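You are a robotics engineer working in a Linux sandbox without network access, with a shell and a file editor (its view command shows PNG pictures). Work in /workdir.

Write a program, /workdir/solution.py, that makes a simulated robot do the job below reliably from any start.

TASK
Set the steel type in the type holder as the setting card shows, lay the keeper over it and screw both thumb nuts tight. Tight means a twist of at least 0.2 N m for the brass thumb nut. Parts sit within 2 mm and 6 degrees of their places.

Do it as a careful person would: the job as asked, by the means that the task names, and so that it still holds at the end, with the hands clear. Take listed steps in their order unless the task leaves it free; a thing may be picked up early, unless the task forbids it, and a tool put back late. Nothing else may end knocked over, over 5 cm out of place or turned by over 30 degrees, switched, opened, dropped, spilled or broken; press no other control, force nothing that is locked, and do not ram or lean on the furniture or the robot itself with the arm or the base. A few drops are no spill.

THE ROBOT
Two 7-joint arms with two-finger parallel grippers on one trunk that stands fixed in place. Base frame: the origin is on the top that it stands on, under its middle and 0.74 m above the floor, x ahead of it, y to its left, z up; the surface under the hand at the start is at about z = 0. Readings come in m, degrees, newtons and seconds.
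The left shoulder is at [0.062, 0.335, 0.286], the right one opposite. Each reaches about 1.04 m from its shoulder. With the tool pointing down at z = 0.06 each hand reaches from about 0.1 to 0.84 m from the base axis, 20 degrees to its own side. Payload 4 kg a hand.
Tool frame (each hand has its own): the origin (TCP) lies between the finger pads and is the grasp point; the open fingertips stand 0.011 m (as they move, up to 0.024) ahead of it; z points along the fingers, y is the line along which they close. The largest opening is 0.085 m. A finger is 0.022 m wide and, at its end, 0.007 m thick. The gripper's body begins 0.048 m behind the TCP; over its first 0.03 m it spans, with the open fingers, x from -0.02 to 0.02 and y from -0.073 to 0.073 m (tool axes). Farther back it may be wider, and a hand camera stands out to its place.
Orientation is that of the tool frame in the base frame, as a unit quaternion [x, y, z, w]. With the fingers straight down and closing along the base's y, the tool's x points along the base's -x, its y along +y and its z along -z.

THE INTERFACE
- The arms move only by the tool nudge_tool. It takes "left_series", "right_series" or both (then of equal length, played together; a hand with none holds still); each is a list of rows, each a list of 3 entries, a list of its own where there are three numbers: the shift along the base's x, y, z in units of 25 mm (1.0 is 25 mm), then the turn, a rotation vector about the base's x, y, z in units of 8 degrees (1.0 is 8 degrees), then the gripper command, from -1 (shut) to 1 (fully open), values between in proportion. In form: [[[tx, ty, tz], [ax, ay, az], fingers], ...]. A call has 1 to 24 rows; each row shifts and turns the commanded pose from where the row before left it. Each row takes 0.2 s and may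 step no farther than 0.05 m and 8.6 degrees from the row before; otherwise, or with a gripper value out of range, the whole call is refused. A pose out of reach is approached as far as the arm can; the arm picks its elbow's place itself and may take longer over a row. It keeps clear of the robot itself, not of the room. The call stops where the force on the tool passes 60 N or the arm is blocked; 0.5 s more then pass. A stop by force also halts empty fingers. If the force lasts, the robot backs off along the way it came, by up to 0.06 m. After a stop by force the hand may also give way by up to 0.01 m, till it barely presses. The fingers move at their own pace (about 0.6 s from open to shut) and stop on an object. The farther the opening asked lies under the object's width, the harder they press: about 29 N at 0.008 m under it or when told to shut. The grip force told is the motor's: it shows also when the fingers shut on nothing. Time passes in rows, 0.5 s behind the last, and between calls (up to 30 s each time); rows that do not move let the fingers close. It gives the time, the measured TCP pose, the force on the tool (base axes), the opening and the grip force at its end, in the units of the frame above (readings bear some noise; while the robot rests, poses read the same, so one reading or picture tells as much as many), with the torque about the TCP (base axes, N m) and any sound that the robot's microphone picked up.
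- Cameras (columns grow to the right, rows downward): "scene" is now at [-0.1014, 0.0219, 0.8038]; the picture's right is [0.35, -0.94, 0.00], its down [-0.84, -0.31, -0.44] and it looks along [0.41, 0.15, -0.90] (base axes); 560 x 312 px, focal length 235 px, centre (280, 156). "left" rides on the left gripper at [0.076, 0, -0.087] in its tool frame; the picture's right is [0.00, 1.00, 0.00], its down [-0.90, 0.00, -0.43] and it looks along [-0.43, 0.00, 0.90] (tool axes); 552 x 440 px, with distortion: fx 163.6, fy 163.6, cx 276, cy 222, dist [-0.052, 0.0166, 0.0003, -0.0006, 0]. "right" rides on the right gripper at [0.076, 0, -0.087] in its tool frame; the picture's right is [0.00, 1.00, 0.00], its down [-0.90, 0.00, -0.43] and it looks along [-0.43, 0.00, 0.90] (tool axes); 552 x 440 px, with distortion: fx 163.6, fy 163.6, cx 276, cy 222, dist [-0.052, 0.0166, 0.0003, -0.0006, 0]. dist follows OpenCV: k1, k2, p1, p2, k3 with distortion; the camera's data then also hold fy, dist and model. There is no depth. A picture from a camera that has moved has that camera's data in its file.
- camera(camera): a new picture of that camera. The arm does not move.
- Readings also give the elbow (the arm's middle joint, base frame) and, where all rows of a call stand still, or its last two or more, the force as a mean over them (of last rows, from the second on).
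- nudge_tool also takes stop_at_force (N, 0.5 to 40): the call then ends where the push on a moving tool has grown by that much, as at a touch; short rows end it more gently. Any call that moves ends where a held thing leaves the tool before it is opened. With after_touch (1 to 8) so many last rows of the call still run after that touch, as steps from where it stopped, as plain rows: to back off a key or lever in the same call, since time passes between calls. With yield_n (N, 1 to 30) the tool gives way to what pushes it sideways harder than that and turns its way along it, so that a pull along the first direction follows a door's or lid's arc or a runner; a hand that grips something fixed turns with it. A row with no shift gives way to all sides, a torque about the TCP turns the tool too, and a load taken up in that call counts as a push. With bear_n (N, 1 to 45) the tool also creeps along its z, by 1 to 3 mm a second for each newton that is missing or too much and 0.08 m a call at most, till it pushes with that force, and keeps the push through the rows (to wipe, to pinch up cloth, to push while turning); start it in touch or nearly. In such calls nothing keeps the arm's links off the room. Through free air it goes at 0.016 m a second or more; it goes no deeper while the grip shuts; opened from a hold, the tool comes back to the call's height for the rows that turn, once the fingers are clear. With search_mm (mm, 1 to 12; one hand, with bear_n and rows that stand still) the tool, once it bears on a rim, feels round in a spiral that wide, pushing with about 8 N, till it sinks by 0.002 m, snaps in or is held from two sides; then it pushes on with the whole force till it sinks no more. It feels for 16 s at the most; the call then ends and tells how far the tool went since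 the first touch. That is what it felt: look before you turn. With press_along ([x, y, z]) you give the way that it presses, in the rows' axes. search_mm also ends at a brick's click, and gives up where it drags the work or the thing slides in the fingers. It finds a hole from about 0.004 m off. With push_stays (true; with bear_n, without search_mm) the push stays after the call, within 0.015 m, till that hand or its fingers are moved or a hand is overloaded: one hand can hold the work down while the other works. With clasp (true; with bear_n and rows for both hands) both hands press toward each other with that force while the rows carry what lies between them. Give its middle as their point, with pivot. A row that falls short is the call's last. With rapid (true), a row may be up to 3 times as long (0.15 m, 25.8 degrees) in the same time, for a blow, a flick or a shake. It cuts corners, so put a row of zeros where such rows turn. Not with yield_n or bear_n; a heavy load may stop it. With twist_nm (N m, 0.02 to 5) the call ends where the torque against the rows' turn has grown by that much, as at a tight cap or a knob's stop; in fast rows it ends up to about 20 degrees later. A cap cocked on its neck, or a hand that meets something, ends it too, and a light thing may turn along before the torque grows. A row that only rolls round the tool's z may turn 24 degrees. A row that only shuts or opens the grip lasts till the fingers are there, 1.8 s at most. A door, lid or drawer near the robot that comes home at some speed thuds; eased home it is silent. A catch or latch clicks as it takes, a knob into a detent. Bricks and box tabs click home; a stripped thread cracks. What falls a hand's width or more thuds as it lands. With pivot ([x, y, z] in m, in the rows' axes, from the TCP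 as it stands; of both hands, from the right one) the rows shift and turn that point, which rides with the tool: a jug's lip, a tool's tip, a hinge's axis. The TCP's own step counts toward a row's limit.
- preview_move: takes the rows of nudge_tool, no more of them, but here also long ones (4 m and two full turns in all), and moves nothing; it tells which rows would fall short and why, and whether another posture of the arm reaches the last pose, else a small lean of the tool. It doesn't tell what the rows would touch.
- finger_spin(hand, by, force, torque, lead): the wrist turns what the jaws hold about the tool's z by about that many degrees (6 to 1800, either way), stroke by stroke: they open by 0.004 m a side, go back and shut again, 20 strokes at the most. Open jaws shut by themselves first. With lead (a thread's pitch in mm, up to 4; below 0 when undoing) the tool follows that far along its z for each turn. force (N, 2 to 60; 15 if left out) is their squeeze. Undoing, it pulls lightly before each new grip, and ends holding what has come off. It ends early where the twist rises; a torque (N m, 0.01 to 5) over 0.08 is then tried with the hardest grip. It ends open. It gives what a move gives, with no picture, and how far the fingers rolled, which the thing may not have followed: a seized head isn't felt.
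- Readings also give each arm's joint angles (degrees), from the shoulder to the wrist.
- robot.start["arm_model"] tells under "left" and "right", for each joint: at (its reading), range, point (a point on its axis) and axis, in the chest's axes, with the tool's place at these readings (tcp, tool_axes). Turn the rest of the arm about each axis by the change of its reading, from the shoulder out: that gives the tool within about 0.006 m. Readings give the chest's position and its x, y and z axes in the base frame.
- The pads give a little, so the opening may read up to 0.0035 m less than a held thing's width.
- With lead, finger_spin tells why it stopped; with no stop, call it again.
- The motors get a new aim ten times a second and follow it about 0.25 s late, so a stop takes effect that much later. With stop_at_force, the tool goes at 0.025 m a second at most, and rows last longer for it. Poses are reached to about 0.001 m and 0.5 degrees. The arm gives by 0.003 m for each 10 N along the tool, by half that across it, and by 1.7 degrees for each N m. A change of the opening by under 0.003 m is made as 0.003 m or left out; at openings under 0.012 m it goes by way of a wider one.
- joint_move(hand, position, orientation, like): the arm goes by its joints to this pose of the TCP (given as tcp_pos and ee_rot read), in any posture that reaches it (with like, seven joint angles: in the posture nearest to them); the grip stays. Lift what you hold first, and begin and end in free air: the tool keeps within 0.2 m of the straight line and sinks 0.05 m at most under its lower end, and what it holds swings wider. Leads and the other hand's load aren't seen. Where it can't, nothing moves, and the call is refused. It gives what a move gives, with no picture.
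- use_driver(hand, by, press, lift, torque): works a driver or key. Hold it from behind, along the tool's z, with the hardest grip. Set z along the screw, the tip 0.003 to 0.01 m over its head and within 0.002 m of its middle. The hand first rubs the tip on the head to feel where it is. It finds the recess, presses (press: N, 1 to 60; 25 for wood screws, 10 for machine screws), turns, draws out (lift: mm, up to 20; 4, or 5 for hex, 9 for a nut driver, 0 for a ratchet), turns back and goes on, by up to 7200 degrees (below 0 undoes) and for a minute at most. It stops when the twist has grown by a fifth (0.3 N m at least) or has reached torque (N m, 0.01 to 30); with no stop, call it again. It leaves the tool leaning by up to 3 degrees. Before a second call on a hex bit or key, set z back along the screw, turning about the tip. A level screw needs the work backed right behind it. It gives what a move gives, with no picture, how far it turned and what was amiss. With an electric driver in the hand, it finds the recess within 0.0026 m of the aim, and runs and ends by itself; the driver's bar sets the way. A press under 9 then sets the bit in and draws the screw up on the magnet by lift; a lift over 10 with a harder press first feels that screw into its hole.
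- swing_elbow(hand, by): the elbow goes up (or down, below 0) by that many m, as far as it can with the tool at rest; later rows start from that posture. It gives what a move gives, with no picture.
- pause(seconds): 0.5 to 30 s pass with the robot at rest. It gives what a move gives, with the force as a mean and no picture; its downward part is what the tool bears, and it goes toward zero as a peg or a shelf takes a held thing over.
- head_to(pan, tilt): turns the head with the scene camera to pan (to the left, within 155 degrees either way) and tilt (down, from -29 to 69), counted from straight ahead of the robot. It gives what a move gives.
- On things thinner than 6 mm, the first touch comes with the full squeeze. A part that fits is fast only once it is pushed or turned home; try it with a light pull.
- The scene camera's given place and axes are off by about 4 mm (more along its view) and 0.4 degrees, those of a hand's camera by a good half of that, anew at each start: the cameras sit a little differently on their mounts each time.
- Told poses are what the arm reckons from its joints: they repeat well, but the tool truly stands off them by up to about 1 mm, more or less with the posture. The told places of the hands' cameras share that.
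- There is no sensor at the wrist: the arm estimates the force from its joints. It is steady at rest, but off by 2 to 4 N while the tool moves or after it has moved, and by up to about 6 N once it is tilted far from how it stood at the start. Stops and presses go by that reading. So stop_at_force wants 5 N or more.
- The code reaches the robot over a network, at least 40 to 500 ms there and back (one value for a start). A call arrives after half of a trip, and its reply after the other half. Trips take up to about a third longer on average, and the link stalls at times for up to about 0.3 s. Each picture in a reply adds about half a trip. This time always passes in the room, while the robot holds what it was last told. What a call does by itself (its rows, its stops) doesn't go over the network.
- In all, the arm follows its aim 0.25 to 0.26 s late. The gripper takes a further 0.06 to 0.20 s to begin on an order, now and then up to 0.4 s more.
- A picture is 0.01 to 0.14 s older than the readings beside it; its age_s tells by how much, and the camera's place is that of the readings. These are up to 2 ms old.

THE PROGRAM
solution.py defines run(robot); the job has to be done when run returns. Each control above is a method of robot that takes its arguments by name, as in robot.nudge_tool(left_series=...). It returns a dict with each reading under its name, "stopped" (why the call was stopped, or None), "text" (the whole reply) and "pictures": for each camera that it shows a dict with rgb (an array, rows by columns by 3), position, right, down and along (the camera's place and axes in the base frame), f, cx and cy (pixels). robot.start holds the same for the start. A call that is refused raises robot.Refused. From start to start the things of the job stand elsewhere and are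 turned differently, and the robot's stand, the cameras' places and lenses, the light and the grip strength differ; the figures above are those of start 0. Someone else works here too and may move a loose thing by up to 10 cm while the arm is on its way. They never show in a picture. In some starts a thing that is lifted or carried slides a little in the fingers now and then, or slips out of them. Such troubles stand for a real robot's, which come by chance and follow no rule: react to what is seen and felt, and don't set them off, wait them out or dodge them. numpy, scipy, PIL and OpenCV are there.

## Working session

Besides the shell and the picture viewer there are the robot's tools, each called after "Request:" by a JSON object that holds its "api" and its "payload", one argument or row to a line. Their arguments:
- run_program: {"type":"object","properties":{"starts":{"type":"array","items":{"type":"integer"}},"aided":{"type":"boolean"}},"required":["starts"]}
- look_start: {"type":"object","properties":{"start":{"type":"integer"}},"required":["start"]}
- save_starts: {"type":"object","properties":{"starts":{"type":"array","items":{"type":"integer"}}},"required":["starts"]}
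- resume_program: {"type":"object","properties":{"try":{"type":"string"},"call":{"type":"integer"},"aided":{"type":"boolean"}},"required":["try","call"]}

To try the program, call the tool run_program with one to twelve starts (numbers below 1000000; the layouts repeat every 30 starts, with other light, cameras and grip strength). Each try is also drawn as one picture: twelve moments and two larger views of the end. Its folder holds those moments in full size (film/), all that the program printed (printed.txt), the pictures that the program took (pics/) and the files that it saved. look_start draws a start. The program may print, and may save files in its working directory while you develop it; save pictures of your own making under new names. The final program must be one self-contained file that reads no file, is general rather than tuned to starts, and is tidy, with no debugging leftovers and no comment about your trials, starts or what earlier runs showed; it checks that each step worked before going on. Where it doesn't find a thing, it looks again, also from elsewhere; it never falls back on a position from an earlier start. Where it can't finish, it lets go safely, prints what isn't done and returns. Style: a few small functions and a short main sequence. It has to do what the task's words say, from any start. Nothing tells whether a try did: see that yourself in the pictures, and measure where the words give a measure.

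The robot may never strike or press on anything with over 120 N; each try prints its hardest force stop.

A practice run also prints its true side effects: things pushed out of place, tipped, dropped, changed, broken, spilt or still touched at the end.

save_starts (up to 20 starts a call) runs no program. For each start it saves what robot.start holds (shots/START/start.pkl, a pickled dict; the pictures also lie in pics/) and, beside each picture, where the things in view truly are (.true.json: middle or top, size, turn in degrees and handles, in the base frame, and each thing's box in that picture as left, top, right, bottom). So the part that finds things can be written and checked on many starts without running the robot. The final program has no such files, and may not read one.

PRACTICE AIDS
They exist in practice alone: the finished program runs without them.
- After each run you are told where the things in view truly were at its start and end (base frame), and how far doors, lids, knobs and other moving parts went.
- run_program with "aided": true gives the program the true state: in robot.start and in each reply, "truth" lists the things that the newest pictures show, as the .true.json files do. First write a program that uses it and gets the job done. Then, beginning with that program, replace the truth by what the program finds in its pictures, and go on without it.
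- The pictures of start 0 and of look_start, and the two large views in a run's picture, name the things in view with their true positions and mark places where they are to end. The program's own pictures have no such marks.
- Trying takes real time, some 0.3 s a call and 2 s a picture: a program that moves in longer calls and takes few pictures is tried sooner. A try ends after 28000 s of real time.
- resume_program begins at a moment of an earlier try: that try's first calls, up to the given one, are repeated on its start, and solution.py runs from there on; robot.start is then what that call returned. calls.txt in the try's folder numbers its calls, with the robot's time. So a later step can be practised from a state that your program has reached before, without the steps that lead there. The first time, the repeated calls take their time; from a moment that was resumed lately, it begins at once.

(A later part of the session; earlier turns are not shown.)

```bash
cd /workdir && wc -l src/*.py && cat build.sh && cat src/motion.py
```

```text
  175 src/bench.py
  160 src/camera.py
   64 src/collect.py
   96 src/devlog.py
   75 src/glyphs.py
  154 src/handling.py
   83 src/job.py
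   11 src/look1.py
  315 src/motion.py
   88 src/things.py
  110 src/truth1.py
  193 src/truth2.py
 1524 total
#!/bin/bash
cd /workdir/src; cat motion.py camera.py things.py glyphs.py bench.py handling.py $(ls rescue.py 2>/dev/null) job.py "$@" > ../solution.py; cd ..; python3 -c "exec(compile(open('solution.py').read(),'solution.py','exec'))" && wc -l solution.py
import cv2
import numpy as np
from scipy.ndimage import gaussian_filter1d
from scipy.optimize import least_squares, linear_sum_assignment
from scipy.spatial import cKDTree
from scipy.spatial.transform import Rotation


class Trouble(Exception):
    """A step did not work."""


class Slipped(Trouble):
    """The held part has left the fingers."""


# ---------------------------------------------------------------- geometry
# Lengths are metres and angles degrees. A frame is a 4 x 4 matrix. A hand pose is
# (x, y, z, yaw, lean); a positive lean tips the fingers toward the hand camera's side.

UP = np.array([0.0, 0.0, 1.0])
inv, norm = np.linalg.inv, np.linalg.norm


def wrap(angle):
    return (angle + 180.0) % 360.0 - 180.0


def unit(v):
    return v / norm(v, axis=-1, keepdims=True)


def ramp(value, low, high):
    return np.clip((value - low) / (high - low), 0, 1)


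def spin(yaw):
    return Rotation.from_euler("z", yaw, degrees=True).as_matrix()


def frame(place, axes=np.eye(3)):
    result = np.eye(4)
    result[:3, :3], result[:3, 3] = axes, place
    return result


def flat_frame(x, y, z=0.0, yaw=0.0):
    return frame([x, y, z], spin(yaw))


def moved(start, by):
    """The frame shifted and, with six numbers, turned (rotation vector) in its own axes."""
    turn = Rotation.from_rotvec(by[3:6] if len(by) > 3 else [0, 0, 0], degrees=True)
    return start @ frame(by[:3], turn.as_matrix())


def place_points(where, points):
    return np.asarray(points, float) @ where[:3, :3].T + where[:3, 3]


def heading(where):
    return np.degrees(np.arctan2(where[1, 0], where[0, 0]))


def lattice(width, depth, cell):
    """Points on a plane, as rows from back to front and columns from left to right."""
    u = (np.arange(round(width / cell)) - (round(width / cell) - 1) / 2) * cell
    v = (np.arange(round(depth / cell)) - (round(depth / cell) - 1) / 2) * -cell
    return np.stack(np.broadcast_arrays(u[None], v[:, None], 0.0), -1)


def tool_axes(pose):
    angles = np.asarray(pose, float)[..., 3:5] + [0.0, 180.0]
    return Rotation.from_euler("ZY", angles, degrees=True).as_matrix()


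def tool_frame(pose):
    return frame(pose[:3], tool_axes(pose))


def hand_pose(tool):
    yaw, lean = np.arctan2(-tool[0, 1], tool[1, 1]), np.arctan2(tool[2, 0], -tool[2, 2])
    return np.r_[tool[:3, 3], np.degrees([yaw, lean])]


def shifted(pose, by):
    return pose + np.r_[by, 0.0, 0.0]


def raised(pose, by):
    return shifted(pose, by * UP)


# ---------------------------------------------------------------- arms

WRIST = 0.3095                    # from the TCP back to the wrist joint
UPPER_ARM, FOREARM = 0.4208, 0.3143
REACH = (0.250, 0.722)            # usable distances from shoulder to wrist
FULL_OPENING = 0.085
TRAVEL_HEIGHT = 0.11
COLUMNS = np.array([[0.06, 0.33, 0.054], [0.06, -0.33, 0.054], [-0.015, 0.0, 0.042]])   # x, y, radius
BODY_BALLS = np.array(            # x, y, z and radius in the tool frame, the wrist last
    [[0, .038, -.05, .024], [0, -.038, -.05, .024], [.072, 0, -.1, .03]]
    + [[0, 0, -back, .045] for back in (.1, .15, .2, .25, WRIST)])
FINGER_BALL = np.array([[0, 0, 0, .022]])
CAMERA_PLACE = np.array([0.076, 0.0, -0.087])
CAMERA_AXES = np.array([[0, -0.9, -0.43], [1, 0, 0], [0, -0.43, 0.9]])


def tip_ahead(opening):
    """How far the fingertips stand ahead of the TCP."""
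    return 0.024 - 0.013 * ((opening + 0.012) / 0.097) ** 2


class Arm:
    def __init__(self, robot, side):
        self.robot, self.side = robot, side
        self.sign = 1 if side == "left" else -1
        self.shoulder = np.array([0.06, 0.33 * self.sign, 0.2857])
        self.reply = robot.start
        self.aim = self.tool
        self.opening = FULL_OPENING
        self.load = FINGER_BALL
        self.boards = cKDTree(np.zeros((0, 3)))
        self.lens = Lens()

    def read(self, name):
        return np.array(self.reply[f"{self.side}_{name}"], float)

    @property
    def tool(self):
        """The measured tool frame."""
        return frame(self.read("tcp_pos"), Rotation.from_quat(self.read("ee_rot")).as_matrix())

    @property
    def pose(self):
        """The commanded hand pose."""
        return hand_pose(self.aim)

    # -- reach

    def to_polar(self, pose):
        """Bearing and distance of the wrist, height, the camera's turn from outward, lean."""
        out = pose[:2] - WRIST * tool_axes(pose)[:2, 2] - self.shoulder[:2]
        bearing = np.degrees(np.arctan2(out[1], out[0]))
        return np.array([bearing, np.hypot(*out), pose[2], wrap(pose[3] + 180 - bearing), pose[4]])

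    def from_polar(self, polar):
        bearing, radius, z, turn, lean = np.moveaxis(np.asarray(polar, float), -1, 0)
        pose = np.stack([radius * np.cos(np.radians(bearing)), radius * np.sin(np.radians(bearing)),
                         z, turn + bearing - 180, lean], -1)
        pose[..., :2] += self.shoulder[:2] + WRIST * tool_axes(pose)[..., :2, 2]
        return pose

    def posture(self, poses):
        """Slope of the upper arm, bend and roll of the wrist, with the elbow up."""
        axes = tool_axes(poses)
        span = poses[:, :3] - WRIST * axes[:, :, 2] - self.shoulder
        length = norm(span, axis=1, keepdims=True)
        along = (UPPER_ARM ** 2 - FOREARM ** 2 + length ** 2) / (2 * length)
        rise = unit(UP - unit(span) * unit(span)[:, 2:])
        elbow = unit(span) * along + rise * np.sqrt(np.maximum(UPPER_ARM ** 2 - along ** 2, 0))
        fore = np.einsum("ni,nij->nj", unit(span - elbow), axes)
        return np.degrees([np.arctan2(elbow[:, 2], np.sum(elbow[:, :2] * unit(span[:, :2]), axis=1)),
                           np.arccos(np.clip(fore[:, 2], -1, 1)), np.arctan2(fore[:, 1], fore[:, 0])])

    def room(self, poses):
        """For each pose, the room to each of the arm's limits and obstacles; a degree counts as 1 mm."""
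        poses = np.atleast_2d(poses)
        shape = np.r_[self.load, BODY_BALLS]
        balls, radius = poses[:, None, :3] + np.einsum("nij,bj->nbi", tool_axes(poses), shape[:, :3]), shape[:, 3]
        span = balls[:, -1] - self.shoulder
        slope, bend, roll = self.posture(poses)
        forearm = self.shoulder[:2] + np.linspace(0.3, 1, 8)[:, None, None] * span[:, :2]
        columns = norm(balls[:, :, None, :2] - COLUMNS[:, :2], axis=-1) - COLUMNS[:, 2]
        boards = self.boards.query(balls, distance_upper_bound=0.15)[0]
        return np.c_[norm(span, axis=1) - REACH[0], REACH[1] - norm(span, axis=1),
                     np.c_[81 - slope, bend - 6, 112 - bend, 158 - abs(roll)] / 1000,
                     np.min((balls[..., 2] - radius)[:, len(self.load):], axis=1) - 0.041,
                     np.min(columns.min(2) - radius, axis=1), np.min(boards - radius, axis=1) - 0.012,
                     norm(forearm - COLUMNS[2, :2], axis=-1).min(0) - 0.085]

    def margin(self, poses):
        """The least room over the last but one axis of an array of poses."""
        poses = np.asarray(poses, float)
        return self.room(poses.reshape(-1, 5)).reshape(poses.shape[:-2] + (-1,)).min(-1)

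    def route(self, start, goal):
        """Poses from start to goal that swing round the shoulder and keep clear, or None."""
        a, b = self.to_polar(start), self.to_polar(goal)
        if abs(a[3]) > 120 and np.array_equal(start, self.pose):
            roll = self.read("joint angles")[6] * -self.sign
            a[3] += 360 * np.round((roll - a[3]) / 360)
        floor = np.minimum(0.0, self.room([start, goal]).min(0) - 0.002)
        floor[5] = -1.0 if abs(a[3]) > 150 else floor[5]
        chance = np.random.default_rng(0)
        for attempt in range(200):
            stops = [a, b]
            if attempt:
                shift = chance.normal(size=5) * [12, 0.05, 0.08, 25, 8] * min(1.0, attempt / 40)
                shift[2] = abs(shift[2])
                stops[1:1] = [a + (b - a) * part + shift for part in np.sort(chance.random(2))]
            poses = self.from_polar(np.vstack([
                np.linspace(p, q, 2 + int(np.max(abs(q - p) / [4, .03, .03, 7, 5])))[1:]
                for p, q in zip(stops, stops[1:])]))
            if np.all(self.room(poses) >= floor):
                return poses
        return None

    def viewpoints(self, points, toward=UP, nearest=0.15, like=None):
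        """Poses that show all these points from a direction: the handiest or the most alike first."""
        yaw, lean, distance = (grid.ravel() for grid in np.meshgrid(
            np.arange(-180, 180, 15), np.arange(-45, 46, 7.5), nearest + np.arange(0, 0.25, 0.02)))
        poses = np.c_[np.zeros((len(yaw), 3)), yaw + (0 if like is None else like[3]), lean]
        axes = tool_axes(poses)
        eyes = np.mean(points, axis=0) + distance[:, None] * toward
        poses[:, :3] = eyes - axes @ CAMERA_PLACE
        camera = self.robot.start["pictures"][self.side]
        pixels = to_pixels(camera, *np.moveaxis((points - eyes[:, None]) @ axes @ CAMERA_AXES, -1, 0))
        shown = np.all(in_picture(camera, pixels, 0.0) & (norm(pixels - [camera["cx"], camera["cy"]], axis=-1) < 205), 1)
        cost = 600 * distance + (0.4 * abs(lean) + 0.15 * abs(self.posture(poses)[2]) if like is None
                                 else 2.5 * abs(yaw) + 1.5 * abs(lean - like[4]))
        good = np.flatnonzero(shown & (self.room(poses).min(1) > 0.004) & (poses[:, 2] > 0.085))
        return poses[good[np.argsort(cost[good])]]

    # -- moves

    def rows(self, poses, step, turn=8.0):
        rows, last = [], self.aim
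        grip = float(np.clip(2 * self.opening / FULL_OPENING - 1, -1, 1))
        for tool in map(tool_frame, np.atleast_2d(poses)):
            shift = tool[:3, 3] - last[:3, 3]
            twist = Rotation.from_matrix(tool[:3, :3] @ last[:3, :3].T).as_rotvec(degrees=True)
            n = 1 + int(max(norm(shift) / step, norm(twist) / turn) - 1e-6)
            rows += [[(shift / n / 0.025).tolist(), (twist / n / 8).tolist(), grip]] * n
            last = tool
        return rows

    def in_reach(self, poses):
        """Ask the robot whether it can follow these poses from where it is."""
        poses = poses[np.unique(np.linspace(0, len(poses) - 1, 24).round().astype(int))]
        try:
            reply = self.robot.preview_move(**{f"{self.side}_series": self.rows(poses, 10.0, 360.0)})
        except self.robot.Refused:
            return True
        return "fall short" not in reply["text"]

    def play(self, rows, **options):
        """Run rows; returns False if the robot stopped early."""
        for first in range(0, len(rows), 24):
            batch = rows[first:first + 24]
            self.reply = self.robot.nudge_tool(**{f"{self.side}_series": batch}, **options)
            for shift, twist, _ in batch:
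                turn = Rotation.from_rotvec(np.multiply(twist, 8), degrees=True).as_matrix()
                self.aim = frame(self.aim[:3, 3] + np.multiply(shift, 0.025), turn @ self.aim[:3, :3])
            stopped = self.reply["stopped"]
            if stopped or norm(self.tool[:3, 3] - self.aim[:3, 3]) > 0.006:
                if options:
                    self.aim[2, 3] = self.tool[2, 3]
                else:
                    self.aim = self.tool
                if stopped and "left the tool" in stopped:
                    raise Slipped("a part slipped out of the fingers")
                return False
        return True

    def go(self, poses, step=0.045):
        if not self.play(self.rows(poses, step)):
            raise Trouble(f"the {self.side} arm was stopped: {self.reply['stopped']}")

    def travel(self, goal):
        way = self.route(self.pose, goal)
        if way is None:
            raise Trouble(f"no clear way for the {self.side} hand")
        self.go(way)

    def rise_to(self, z, step=0.02):
        if self.pose[2] < z - 0.001:
            self.go(raised(self.pose, z - self.pose[2]), step)

    def steer(self, point, goal, heights):
        """Lower a point that rides with the tool over a goal, correcting by the measured pose."""
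        for step, height in enumerate(heights + heights[-1:] * 3):
            miss = goal - place_points(self.tool, point)
            if step >= len(heights) and norm(miss[:2]) < 0.0005:
                break
            self.go(shifted(self.pose, miss * ([0.5, 0.5, 1] if step else [0.8, 0.8, 1]) + height * UP), 0.008)

    def feel_down(self, point, z, force=7.0):
        """Gently lower a point that rides with the tool to a height; returns how far above it ends."""
        for _ in range(3):
            before = place_points(self.tool, point)[2] - z
            arrived = self.play(self.rows(raised(self.pose, -before), 0.002), stop_at_force=force)
            left = place_points(self.tool, point)[2] - z
            if arrived or left < 0.001 or before - left < 0.001:
                break
        return left

    def set_opening(self, opening):
        self.opening = opening
        self.play(self.rows(self.pose, 1.0))
        return float(self.read("width"))

    def park(self):
        self.rise_to(TRAVEL_HEIGHT)
        self.travel(self.from_polar([75.0 * self.sign, 0.42, 0.31, 0.0, 0.0]))
        if abs(self.read("joint angles")[2]) > 25:
            self.reply = self.robot.swing_elbow(hand=self.side, by=0.3)

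    def look(self, pose=None):
        if pose is not None:
            self.travel(pose)
        self.reply = self.robot.pause(seconds=0.5)
        picture = self.robot.camera(camera=self.side)["pictures"][self.side]
        return View(picture, self.lens, self.tool, float(self.read("width")))
```

```bash
cd /workdir && cat src/camera.py src/things.py
```

```text
# ---------------------------------------------------------------- cameras

MOUNT_SPREAD = [0.002] * 3 + [0.2] * 3 + [0.005]


class Lens:
    """What has been learnt about one hand camera."""

    def __init__(self):
        self.mount = np.zeros(7)      # error of its told place, axes and focal length
        self.calibrated = False
        self.mat = None               # the colour in which it shows the mat


class View:
    """One picture of a hand camera, with the channels in which things stand out."""

    def __init__(self, picture, lens, tool, opening):
        self.data, self.lens, self.tool, self.opening = picture, lens, tool, opening
        self.told = frame(picture["position"], np.array([picture[k] for k in ("right", "down", "along")]).T)
        rgb = picture["rgb"].astype(np.float32)
        if lens.mat is None:
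            pixels = rgb[:220].reshape(-1, 3) + 4
            greenness = pixels[:, 1] / pixels[:, 0]
            green = pixels[greenness > np.percentile(greenness, 60)]
            lens.mat = np.median(green / green[:, 1:2], axis=0)
        red, green, blue = np.moveaxis(rgb / lens.mat, -1, 0)
        self.light, self.dark, self.warm, self.yellow = rgb.mean(-1), -rgb.mean(-1), red - green, green - blue
        red, green, blue = (np.log(cv2.GaussianBlur(colour, (0, 0), 0.7) + 6) for colour in (red, green, blue))
        self.mat = 1 - ramp(np.hypot(red - green, blue - green), 0.1, 0.17)
        self.golden = ramp(green - blue, 0.07, 0.17) * ramp(red - green, 0.1, 0.2)
        self.pale = (1 - self.mat) * (1 - self.golden) * ramp(self.light / np.median(self.light[:220]), 0.6, 0.9)

    @property
    def origin(self):
        return moved(self.told, self.lens.mount)[:3, 3]

    def project(self, points, mount=None):
        mount = self.lens.mount if mount is None else mount
        x, y, z = np.moveaxis(place_points(inv(moved(self.told, mount)), points), -1, 0)
        return to_pixels(self.data, x, y, z / (1 + mount[6]))

    def shows(self, pixels):
        return in_picture(self.data, pixels, self.opening)

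    def sample(self, channel, pixels):
        return cv2.remap(getattr(self, channel), pixels.astype(np.float32), None, cv2.INTER_CUBIC,
                         borderMode=cv2.BORDER_REPLICATE)

    def rectify(self, channel, plane, width, depth, cell):
        """The picture as it lies on the xy plane of a frame, and where that plane is seen."""
        pixels = self.project(place_points(plane, lattice(width, depth, cell)))
        return self.sample(channel, pixels), self.shows(pixels)


def to_pixels(camera, x, y, z):
    z = np.maximum(z, 0.3 * np.hypot(x, y) + 1e-6)
    x, y = x / z, y / z
    k1, k2, p1, p2, k3 = camera["dist"]
    r = x * x + y * y
    scale = 1 + r * (k1 + r * (k2 + r * k3))
    return np.stack([camera["cx"] + camera["f"] * (x * scale + 2 * p1 * x * y + p2 * (r + 2 * x * x)),
                     camera["cy"] + camera["fy"] * (y * scale + p1 * (r + 2 * y * y) + 2 * p2 * x * y)], -1)


def in_picture(camera, pixels, opening):
    """Whether pixels lie in the picture and are not hidden by the gripper."""
    height, width = camera["rgb"].shape[:2]
    column, row = pixels[..., 0], pixels[..., 1]
    across, ahead = abs(column - camera["cx"]) / camera["f"], (row - camera["cy"]) / camera["f"]
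    gap = opening / 0.246
    free = (ahead < 0.075 + 0.55 * np.maximum(across - gap - 0.09, 0)) | ((across < gap - 0.04) & (ahead < 0.55))
    return free & (column > 4) & (column < width - 5) & (row > 4) & (row < height - 5)


def match(view, pattern, plane, cell, reach):
    """Slide a pattern over the xy plane of a frame; returns the best likeness and the frame there."""
    extra = round(reach / cell)
    rows, columns = np.array(pattern.shape) + 2 * extra
    picture = view.rectify("light", plane, columns * cell, rows * cell, cell)[0]
    scores = cv2.matchTemplate(picture, pattern.astype(np.float32), cv2.TM_CCOEFF_NORMED)
    row, column = np.unravel_index(scores.argmax(), scores.shape)
    return float(scores.max()), moved(plane, [(column - extra) * cell, (extra - row) * cell, 0])


# An outline is an array of rows: a point on an edge, and the direction out of the thing there.

def rectangle(width, depth, z, corner=0.003):
    rows = []
    for size, half, way in ((width, depth / 2, [0, 1, 0]), (depth, width / 2, [1, 0, 0])):
        steps = np.linspace(-size / 2 + corner, size / 2 - corner, int(90 * np.sqrt(size)))
        for out in (np.array(way), -np.array(way)):
            rows += [np.r_[out * half + np.cross(UP, out) * s + z * UP, out] for s in steps]
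    return np.array(rows)


def circle(radius, z, count=28):
    out = np.array([spin(angle)[:, 0] for angle in np.arange(count) * 360 / count])
    return np.c_[out * radius + z * UP, out]


def find_edges(view, channel, outline, where, reach):
    """Which of the outline's points show, with their edges' pixels, normals and strengths."""
    points, out = place_points(where, outline[:, :3]), outline[:, 3:] @ where[:3, :3].T
    pixels = view.project(points)
    side_shows = np.sum(unit(view.origin - points) * out, axis=1) * outline[:, 2] > 0.0008
    keep = view.shows(pixels) & ~side_shows
    if not keep.any():
        return keep, np.zeros((0, 2)), np.zeros((0, 2)), np.zeros(0)
    points, out, pixels = points[keep], out[keep], pixels[keep]
    run = unit(view.project(points + 0.001 * np.cross(where[:3, 2], out)) - pixels)
    normal = run[:, ::-1] * [1, -1]
    normal *= np.sign(np.sum(normal * (view.project(points + 0.001 * out) - pixels), axis=1))[:, None]
    steps = np.arange(-reach - 3, reach + 3.1, 0.25)
    line = pixels[:, None] + steps[:, None] * normal[:, None]
    profile = sum(view.sample(channel, line + side * run[:, None]) for side in (-1, 0, 1)) / 3
    fall = -gaussian_filter1d(profile, 3.5, axis=1, order=1)[:, 11:-11]
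    best = fall[:, 1:-1].argmax(1) + 1
    before, peak, after = (fall[np.arange(len(fall)), best + k] for k in (-1, 0, 1))
    crest = (peak > before) & (peak >= after) & (peak > 0.35)
    offset = steps[best + 11] + 0.125 * (after - before) / np.maximum(2 * peak - before - after, 1e-6)
    strength = np.where(crest, np.minimum(peak / (0.6 * np.percentile(peak, 70) + 1e-6), 1), 0) ** 2
    return keep, pixels + np.clip(offset, -reach, reach)[:, None] * normal, normal, strength


def align(views, channel, outline, where, spread, reach=5.0, held=False, calibrate=False):
    """Move a frame till its outline lies on the pictures' edges; returns it and the share that fits.

    spread tells how far the frame may be off in its own six freedoms. A held frame is given in
    the tool frame. With calibrate, the camera's mounting error is found as well.
    """
    spread = np.r_[spread, MOUNT_SPREAD if calibrate else []]
    free = np.flatnonzero(spread)
    change = np.r_[np.zeros(6), views[0].lens.mount if calibrate else []]
    starts = [view.tool @ where if held else where for view in views]

    def misses(trial):
        mount = trial[6:] if calibrate else None
        return np.concatenate([
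            np.sum((view.project(place_points(moved(start, trial), outline[keep, :3]), mount) - pixels) * normal, 1)
            for view, start, (keep, pixels, normal, _) in zip(views, starts, found)])

    for width in (reach, reach / 2, 2.0, 1.5):
        found = [find_edges(view, channel, outline, moved(start, change), width) for view, start in zip(views, starts)]
        strength = np.concatenate([edges[3] for edges in found])
        if np.count_nonzero(strength) < 6:
            return where, 0.0
        miss = misses(change)
        slopes = np.array([misses(change + 0.01 * spread * np.eye(len(spread))[i]) - miss for i in free]).T * 100
        step = np.zeros(len(free))
        for scale in (width, width / 2, width / 4, width / 4):
            weight = strength / (1 + ((miss + slopes @ step) / scale) ** 2) ** 2
            step = -np.linalg.solve(slopes.T * weight @ slopes + np.eye(len(free)),
                                    slopes.T @ (weight * miss) + change[free] / spread[free])
        change[free] += step * spread[free]
        if calibrate:
            views[0].lens.mount = change[6:].copy()
    return moved(where, change), float(np.mean((abs(misses(change)) < 0.8) & (strength > 0.1)))


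# ---------------------------------------------------------------- things on the bench
# A thing's frame lies under its middle; x runs along it, y to its back, z up.

class Shape:
    """What a kind of thing looks like: its size, its top edge and the channels that show it."""

    def __init__(self, name, size, outline, colour="golden", edge="yellow", yaws=range(-180, 0, 3)):
        self.name, self.size, self.outline = name, np.array(size), outline
        self.colour, self.edge, self.yaws = colour, edge, yaws
        self.inside = outline[:, :2] - 0.005 * outline[:, 3:5]
        self.outside = outline[:, :2] + 0.009 * outline[:, 3:5]


class Thing:
    def __init__(self, shape, where, glyph=None):
        self.shape, self.where, self.glyph = shape, where, glyph

    @property
    def place(self):
        return self.where[:3, 3]

    def corners(self, border=0.0):
        width, depth, height = self.shape.size + [2 * border, 2 * border, 0]
        return place_points(self.where, [[x * width / 2, y * depth / 2, height] for x in (-1, 1) for y in (-1, 1)])

    def distance(self, points):
        """How far points are from the thing's bounding box."""
        half = self.shape.size / 2
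        return np.max(abs(place_points(inv(self.where), points) - half * UP) - half, axis=-1)


def holder_outline():
    """The holder's top edge but for the middle of its ends, which the studs' bosses may hide."""
    sides = rectangle(0.245, 0.056, 0.0228)
    ends = [[x * 0.1225, y * v, 0.0228, x, 0, 0] for x in (-1, 1) for y in (-1, 1) for v in np.linspace(.017, .025, 6)]
    return np.r_[sides[sides[:, 4] != 0], ends]


HOLDER = Shape("holder", (0.245, 0.056, 0.0228), holder_outline(), "pale", "warm")
BLOCK = Shape("type block", (0.135, 0.1, 0.015), rectangle(0.135, 0.1, 0.015), edge="warm")
KEEPER = Shape("keeper", (0.24, 0.034, 0.005), rectangle(0.24, 0.034, 0.005, corner=0.006))
NUT = Shape("nut", (0.027, 0.027, 0.016), circle(0.0135, 0.016), yaws=[0])
TYPE = Shape("type", (0.012, 0.017, 0.038), rectangle(0.012, 0.017, 0.038))
BOARD = Shape("board", (0.42, 0.3, 0.0), rectangle(0.42, 0.3, 0.0), "pale", yaws=range(-130, -49, 2))
BOARD.inside = np.array([[u, 0.01] for u in np.linspace(-0.2, 0.2, 40)])       # a board is found by its foot
BOARD.outside = np.r_[BOARD.inside - [0, 0.02], [[-0.222, 0.002], [0.222, 0.002]] * 4]
BOARD_FACE = moved(np.eye(4), [0, 0, 0, 60, 0, 0])

SLOTS = [[u, 0.03, 0.006] for u in (-.032, 0, .032)] + [[u, -0.03, 0.006] for u in (-.048, -.016, .016, .048)]
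POCKETS = [[(i - 4.5) * 0.016, 0, 0.008] for i in range(10)]
STUDS = [[-0.105, 0, 0.053], [0.105, 0, 0.053]]
KEEPER_ON_REST, KEEPER_SEATED = 0.0178, 0.0365


def footprint(views, shape, centre, size, cell):
    """Maps of where the shape's colour stands and where the mat shows: 1 yes, -1 no, 0 unseen."""
    planes = [frame(centre + z * UP) for z in (0, shape.size[2])]
    own = mat = count = 0
    for view in views:
        (low, seen), (high, seen_too) = (view.rectify(shape.colour, plane, *size, cell) for plane in planes)
        seen &= seen_too
        own += seen * (2 * np.minimum(low, high) - 1)
        mat += seen * (2 * np.maximum(*(view.rectify("mat", plane, *size, cell)[0] for plane in planes)) - 1)
        count += seen
    return own / np.maximum(count, 1), mat / np.maximum(count, 1)


def search(views, shape, centre, size, count=1, cell=0.004):
    """The frames, with scores from 0 to 1, at which a shape stands out most from the mat in an area."""
    own, mat = footprint(views, shape, centre, size, cell)
    half = int(norm(shape.outside, axis=1).max() / cell) + 1

    def share(values, points, yaw):
        columns, rows = np.round(points @ spin(yaw)[:2, :2].T / cell).astype(int).T
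        kernel = np.zeros((2 * half + 1, 2 * half + 1), np.float32)
        np.add.at(kernel, (half - rows, half + columns), 1 / len(points))
        return ramp(cv2.filter2D(values.astype(np.float32), -1, kernel, borderType=cv2.BORDER_CONSTANT), -0.2, 1)

    scores = np.sqrt([share(own, shape.inside, yaw) * share(mat, shape.outside, yaw) for yaw in shape.yaws])
    places, best, found = lattice(*size, cell) + centre, cv2.GaussianBlur(scores.max(0), (3, 3), 0.6), []
    for _ in range(count):
        at = np.unravel_index(best.argmax(), best.shape)
        yaw = shape.yaws[gaussian_filter1d(scores[:, at[0], at[1]], 0.6).argmax()]
        found.append((float(best[at]), flat_frame(*places[at], yaw)))
        best[norm(places - places[at], axis=-1) < 1.3 * half * cell] = -1
    return found
```

```bash
cd /workdir && cat src/glyphs.py src/bench.py
```

```text
# ---------------------------------------------------------------- the card and the glyphs

CELL_PITCH, CELL_SIZE, ROW_HEIGHT = 0.039, (0.035, 0.0565), 0.129      # the card's drawing of the row
CELLS = [np.array([(i - 4.5) * CELL_PITCH, 0, 0]) for i in range(len(POCKETS))]
CELL_EDGES = np.vstack([rectangle(*CELL_SIZE, 0)[::3] + np.r_[cell, 0, 0, 0] for cell in CELLS])
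CARD_TO_TYPE = np.array([0.302, 0.259, 1])
GLYPH_SIZE, GLYPH_CELL = (0.0098, 0.0122), 0.0002
TYPE_TOP = TYPE.size * UP


def find_row(view, board):
    """The card's drawing of the row on a board: its likeness and its frame."""
    u, v, _ = abs(np.moveaxis(lattice(0.41, 0.07, 0.002), -1, 0))
    in_cell = (u < 5 * CELL_PITCH) & (abs(u % CELL_PITCH - CELL_PITCH / 2) < CELL_SIZE[0] / 2) & (v < CELL_SIZE[1] / 2)
    pattern = np.pad(np.where(in_cell, 0.25, 0.6), 8, constant_values=0.9)
    return match(view, pattern, moved(board @ BOARD_FACE, [0, ROW_HEIGHT, 0]), 0.002, 0.03)


def read_glyphs(view, board):
    """The card's glyphs, drawn as they look on the type; None if they cannot be made out."""
    row, fit = align([view], "dark", CELL_EDGES, find_row(view, board)[1], [0.005, 0.005, 0.005, 2, 2, 1], 3.0)
    spots = lattice(*GLYPH_SIZE, GLYPH_CELL) / CARD_TO_TYPE
    pixels = np.array([view.project(place_points(row, spots + cell)) for cell in CELLS])
    if fit > 0.8 and view.shows(pixels).all():
        return [cv2.GaussianBlur(view.sample("light", cell), (0, 0), 2.0) for cell in pixels]
    return None


def find_glyph(view, glyph, where, reach):
    """Look for a glyph on the head of a type near a frame; returns the likeness and the type's frame."""
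    likeness, top = match(view, glyph, moved(where, TYPE_TOP), GLYPH_CELL, reach)
    return likeness, moved(top, -TYPE_TOP)


def find_foot(view, where):
    """Look for the lower edge of the side that a type turns to the camera.

    Returns the likeness, the middle of that edge in the type's frame, and where it seems to be.
    """
    toward = place_points(inv(where), view.origin)[:2]
    axis = int(abs(toward[1]) > abs(toward[0]))
    out = np.eye(3)[axis] * np.sign(toward[axis])
    u, v, _ = np.moveaxis(lattice(TYPE.size[1 - axis] + 0.007, 0.014, GLYPH_CELL), -1, 0)
    pattern = cv2.GaussianBlur(1.0 - ((abs(u) < TYPE.size[1 - axis] / 2) & (v > 0)), (0, 0), 3.0)
    side = frame(out * TYPE.size / 2, np.c_[np.cross(UP, out), UP, out])
    likeness, found = match(view, pattern, where @ side, GLYPH_CELL, 0.009)
    return likeness, side[:3, 3], found[:3, 3]


def see_held_type(views, glyph, held):
    """How a type sits in the fingers, as a frame in the tool frame; None if that cannot be seen."""
    marks = []
    for view in views:
        likeness, where = find_glyph(view, glyph, view.tool @ held, 0.008)
        if likeness > 0.6:
            marks.append((view, TYPE_TOP, view.project(place_points(where, TYPE_TOP))))
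        likeness, point, seen = find_foot(view, view.tool @ held)
        if likeness > 0.75:
            marks.append((view, point, view.project(seen)))
    if len({tuple(point) for _, point, _ in marks}) < 2:
        return None
    pinch = frame([0, 0, 0.016])
    spread = np.array([0.0004, 0.001, 0.0004, 2.0, 2.0, 0.003])       # in the tool frame; last, the slide

    def changed(change):
        return moved(moved(pinch, np.r_[change[:5], 0]) @ inv(pinch) @ held, change[5] * UP)

    def misses(trial):
        trial_held = changed(trial * spread)
        return np.concatenate([trial] + [(view.project(place_points(view.tool @ trial_held, point)) - pixel) / 0.35
                                         for view, point, pixel in marks])

    return changed(least_squares(misses, np.zeros(6), loss="soft_l1", f_scale=2.0).x * spread)


# ---------------------------------------------------------------- finding things

FLAT_SPREAD = [0.005, 0.005, 0, 0, 0, 3]


def varied(poses, apart=40):
    """Those of the poses whose yaw differs well from that of all earlier ones."""
    chosen = []
    for pose in poses:
        if all(abs(wrap(pose[3] - other[3])) > apart for other in chosen):
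            chosen.append(pose)
    return chosen


class Bench:
    """The two arms, of which one works at a time, and what is known of the things before them."""

    def __init__(self, robot):
        self.robot = robot
        self.arms = [Arm(robot, side) for side in ("left", "right")]
        self.busy = self.card = self.holder = self.keeper = None
        self.blocks, self.nuts, self.types = [], [], []

    @property
    def things(self):
        return [self.holder, self.keeper] + self.blocks + self.nuts + self.types

    def use(self, arm):
        if self.busy not in (None, arm):
            self.busy.park()
        self.busy = arm
        if self.holder is not None and not arm.lens.calibrated:
            calibrate(self, arm)

    def views(self, points, toward=UP, nearest=0.15, count=3):
        """Pictures of these points, taken one by one from different places, the best first."""
        options = [(pose[2] + 0.03 * (arm is not self.busy) + 0.02 * rank, arm, pose) for arm in self.arms
                   for rank, pose in enumerate(varied(arm.viewpoints(points, toward, nearest)))]
        for _, arm, pose in sorted(options, key=lambda option: option[0])[:count]:
            self.use(arm)
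            arm.rise_to(TRAVEL_HEIGHT)
            if arm.route(arm.pose, pose) is not None:
                yield arm.look(pose)

    def shift(self, thing, where):
        """Note a thing's new frame; what stands in or on it has gone along."""
        change = where @ inv(thing.where)
        for other in self.things:
            if thing.shape in (HOLDER, BLOCK) and other is not thing and thing.distance(other.place * [1, 1, 0]) <= 0:
                other.where = change @ other.where
        thing.where = where


def survey(bench):
    """Look over the bench from above the boards till everything is found."""
    for arm in bench.arms:
        arm.rise_to(0.31, 0.04)
    for arm in bench.arms:
        arm.park()
    views = []
    for bearing, turn, lean in ((-30, -140, 12), (-52, -128, 5), (-15, -100, 20)):
        for arm in bench.arms:
            bench.use(arm)
            views.append(arm.look(arm.from_polar([bearing * arm.sign, 0.42, 0.31, turn * arm.sign, lean])))
        if take_stock(bench, views):
            return
    raise Trouble("the card, the holder, the keeper, two type blocks and two nuts were not all found")


def take_stock(bench, views):
    def best(shape, count, z=0.0, area=(0.66, 1.36), least=0.52):
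        found = search(views, shape, np.array([0.33, 0, z]), area, count)
        return [Thing(shape, where) for score, where in found if score > least]

    boards = best(BOARD, 2, area=(0.75, 1.8), least=0.88)
    holder, keeper, blocks = best(HOLDER, 1), best(KEEPER, 1, KEEPER_ON_REST), best(BLOCK, 2)
    nuts = [nut for nut in best(NUT, 6) if all(other.distance(nut.place) > 0.004 for other in blocks)
            and all(other.distance(nut.place + KEEPER_ON_REST * UP) > 0.004 for other in keeper)]
    likeness = [max(find_row(view, board.where)[0] for view in views) for board in boards]
    if not (holder and keeper and len(blocks) == 2 and len(nuts) >= 2 and max(likeness, default=0) > 0.15):
        return False
    (bench.holder,), (bench.keeper,), bench.blocks, bench.nuts = holder, keeper, blocks, nuts[:2]
    bench.card = boards[int(np.argmax(likeness))].where
    face = lattice(*BOARD.size[:2], 0.01).reshape(-1, 3) + [0, BOARD.size[1] / 2, 0]
    for arm in bench.arms:
        arm.boards = cKDTree(np.vstack([place_points(board.where @ BOARD_FACE, face) for board in boards]))
    return True


def find_again(bench, thing, views, reach=0.13):
    """Search pictures for a thing near where it was; returns whether it was found."""
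    shape = thing.shape
    rivals = [other for other in bench.things if other is not thing and other.shape.colour == shape.colour
              and other.shape is not TYPE]
    side = 2 * reach + shape.size[0] + 0.03
    for score, where in search(views, shape, thing.place, (side, side), 3, 0.003):
        if score > 0.52 and all(other.distance(np.r_[where[:2, 3], other.place[2]]) > 0 for other in rivals):
            if abs(wrap(heading(where) - heading(thing.where))) > 90:
                where = moved(where, [0, 0, 0, 0, 0, 180])
            where, fit = align(views, shape.edge, shape.outline, where, FLAT_SPREAD)
            if fit > 0.6:
                bench.shift(thing, where)
                return True
    return False


def locate(bench, thing):
    """Look at a thing from above, and farther round if it is not there; returns the picture."""
    for border, reach in ((0.01, 0.05), (0.1, 0.13)):
        for view in bench.views(thing.corners(border), count=2):
            if find_again(bench, thing, [view], reach):
                return view
    raise Trouble(f"the {thing.shape.name} is not to be found")


def calibrate(bench, arm):
    """Learn how a hand's camera is mounted by seeing the holder from several sides."""
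    for nearest in (0.15, 0.22):
        poses = varied(arm.viewpoints(bench.holder.corners(0.012), nearest=nearest))[:6]
        arm.rise_to(TRAVEL_HEIGHT)
        views = [arm.look(pose) for pose in sorted(poses, key=lambda pose: arm.to_polar(pose)[3])
                 if arm.route(arm.pose, pose) is not None]
        if not views:
            return
        where, fit = bench.holder.where, 0.0
        for reach in (8.0, 3.0):
            where, fit = align(views, "warm", HOLDER.outline, where, [.01, .01, 0, 0, 0, 3], reach, calibrate=True)
        if fit > 0.7:
            bench.shift(bench.holder, where)
            arm.lens.calibrated = True
            return
        arm.lens.mount = np.zeros(7)
        find_again(bench, bench.holder, views[-1:])
    raise Trouble(f"the {arm.side} camera does not show the holder clearly")


def read_card(bench):
    """The glyphs for the pockets, from left to right."""
    row = moved(bench.card @ BOARD_FACE, [0, ROW_HEIGHT, 0])
    corners = place_points(row, [[u, v, 0] for u in np.linspace(-0.21, 0.21, 7) for v in (-0.04, 0.04)])
    for view in bench.views(corners, place_points(row, unit(np.array([0, 0.4, 1]))) - row[:3, 3], 0.2, count=5):
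        glyphs = read_glyphs(view, bench.card)
        if glyphs:
            return glyphs
    raise Trouble("the setting card cannot be read")


def read_block(view, block, glyphs):
    """For each slot of a block, the likeness and frame of its type, taken for each of the glyphs."""
    both_ways = [[[find_glyph(view, glyph, moved(where, slot), 0.0025) for glyph in glyphs] for slot in SLOTS]
                 for where in (block.where, moved(block.where, [0, 0, 0, 0, 0, 180]))]
    return max(both_ways, key=lambda slots: sum(max(found[0] for found in slot) for slot in slots))


def choose_type(bench, glyphs):
    """The piece of type for each glyph; the spare pieces are noted as things, too."""
    for attempt in range(3):
        slots = []
        for block in bench.blocks:
            for view in bench.views(block.corners(0.012) + 0.025 * UP, nearest=0.125 + 0.01 * attempt):
                if find_again(bench, block, [view]):
                    slots += read_block(view, block, glyphs)
                    break
            else:
                locate(bench, block)
        likeness = np.array([[found[0] for found in slot] for slot in slots]).reshape(-1, len(glyphs))
        wanted, chosen = linear_sum_assignment(-likeness.T)
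        if len(slots) == 2 * len(SLOTS) and likeness[chosen, wanted].min() > 0.72:
            line = [Thing(TYPE, slots[slot][i][1], glyphs[i]) for i, slot in zip(wanted, chosen)]
            spare = [Thing(TYPE, slot[0][1]) for i, slot in enumerate(slots) if i not in chosen]
            bench.types = line + spare
            return line
    raise Trouble("the type that the card asks for is not all to be found")
```

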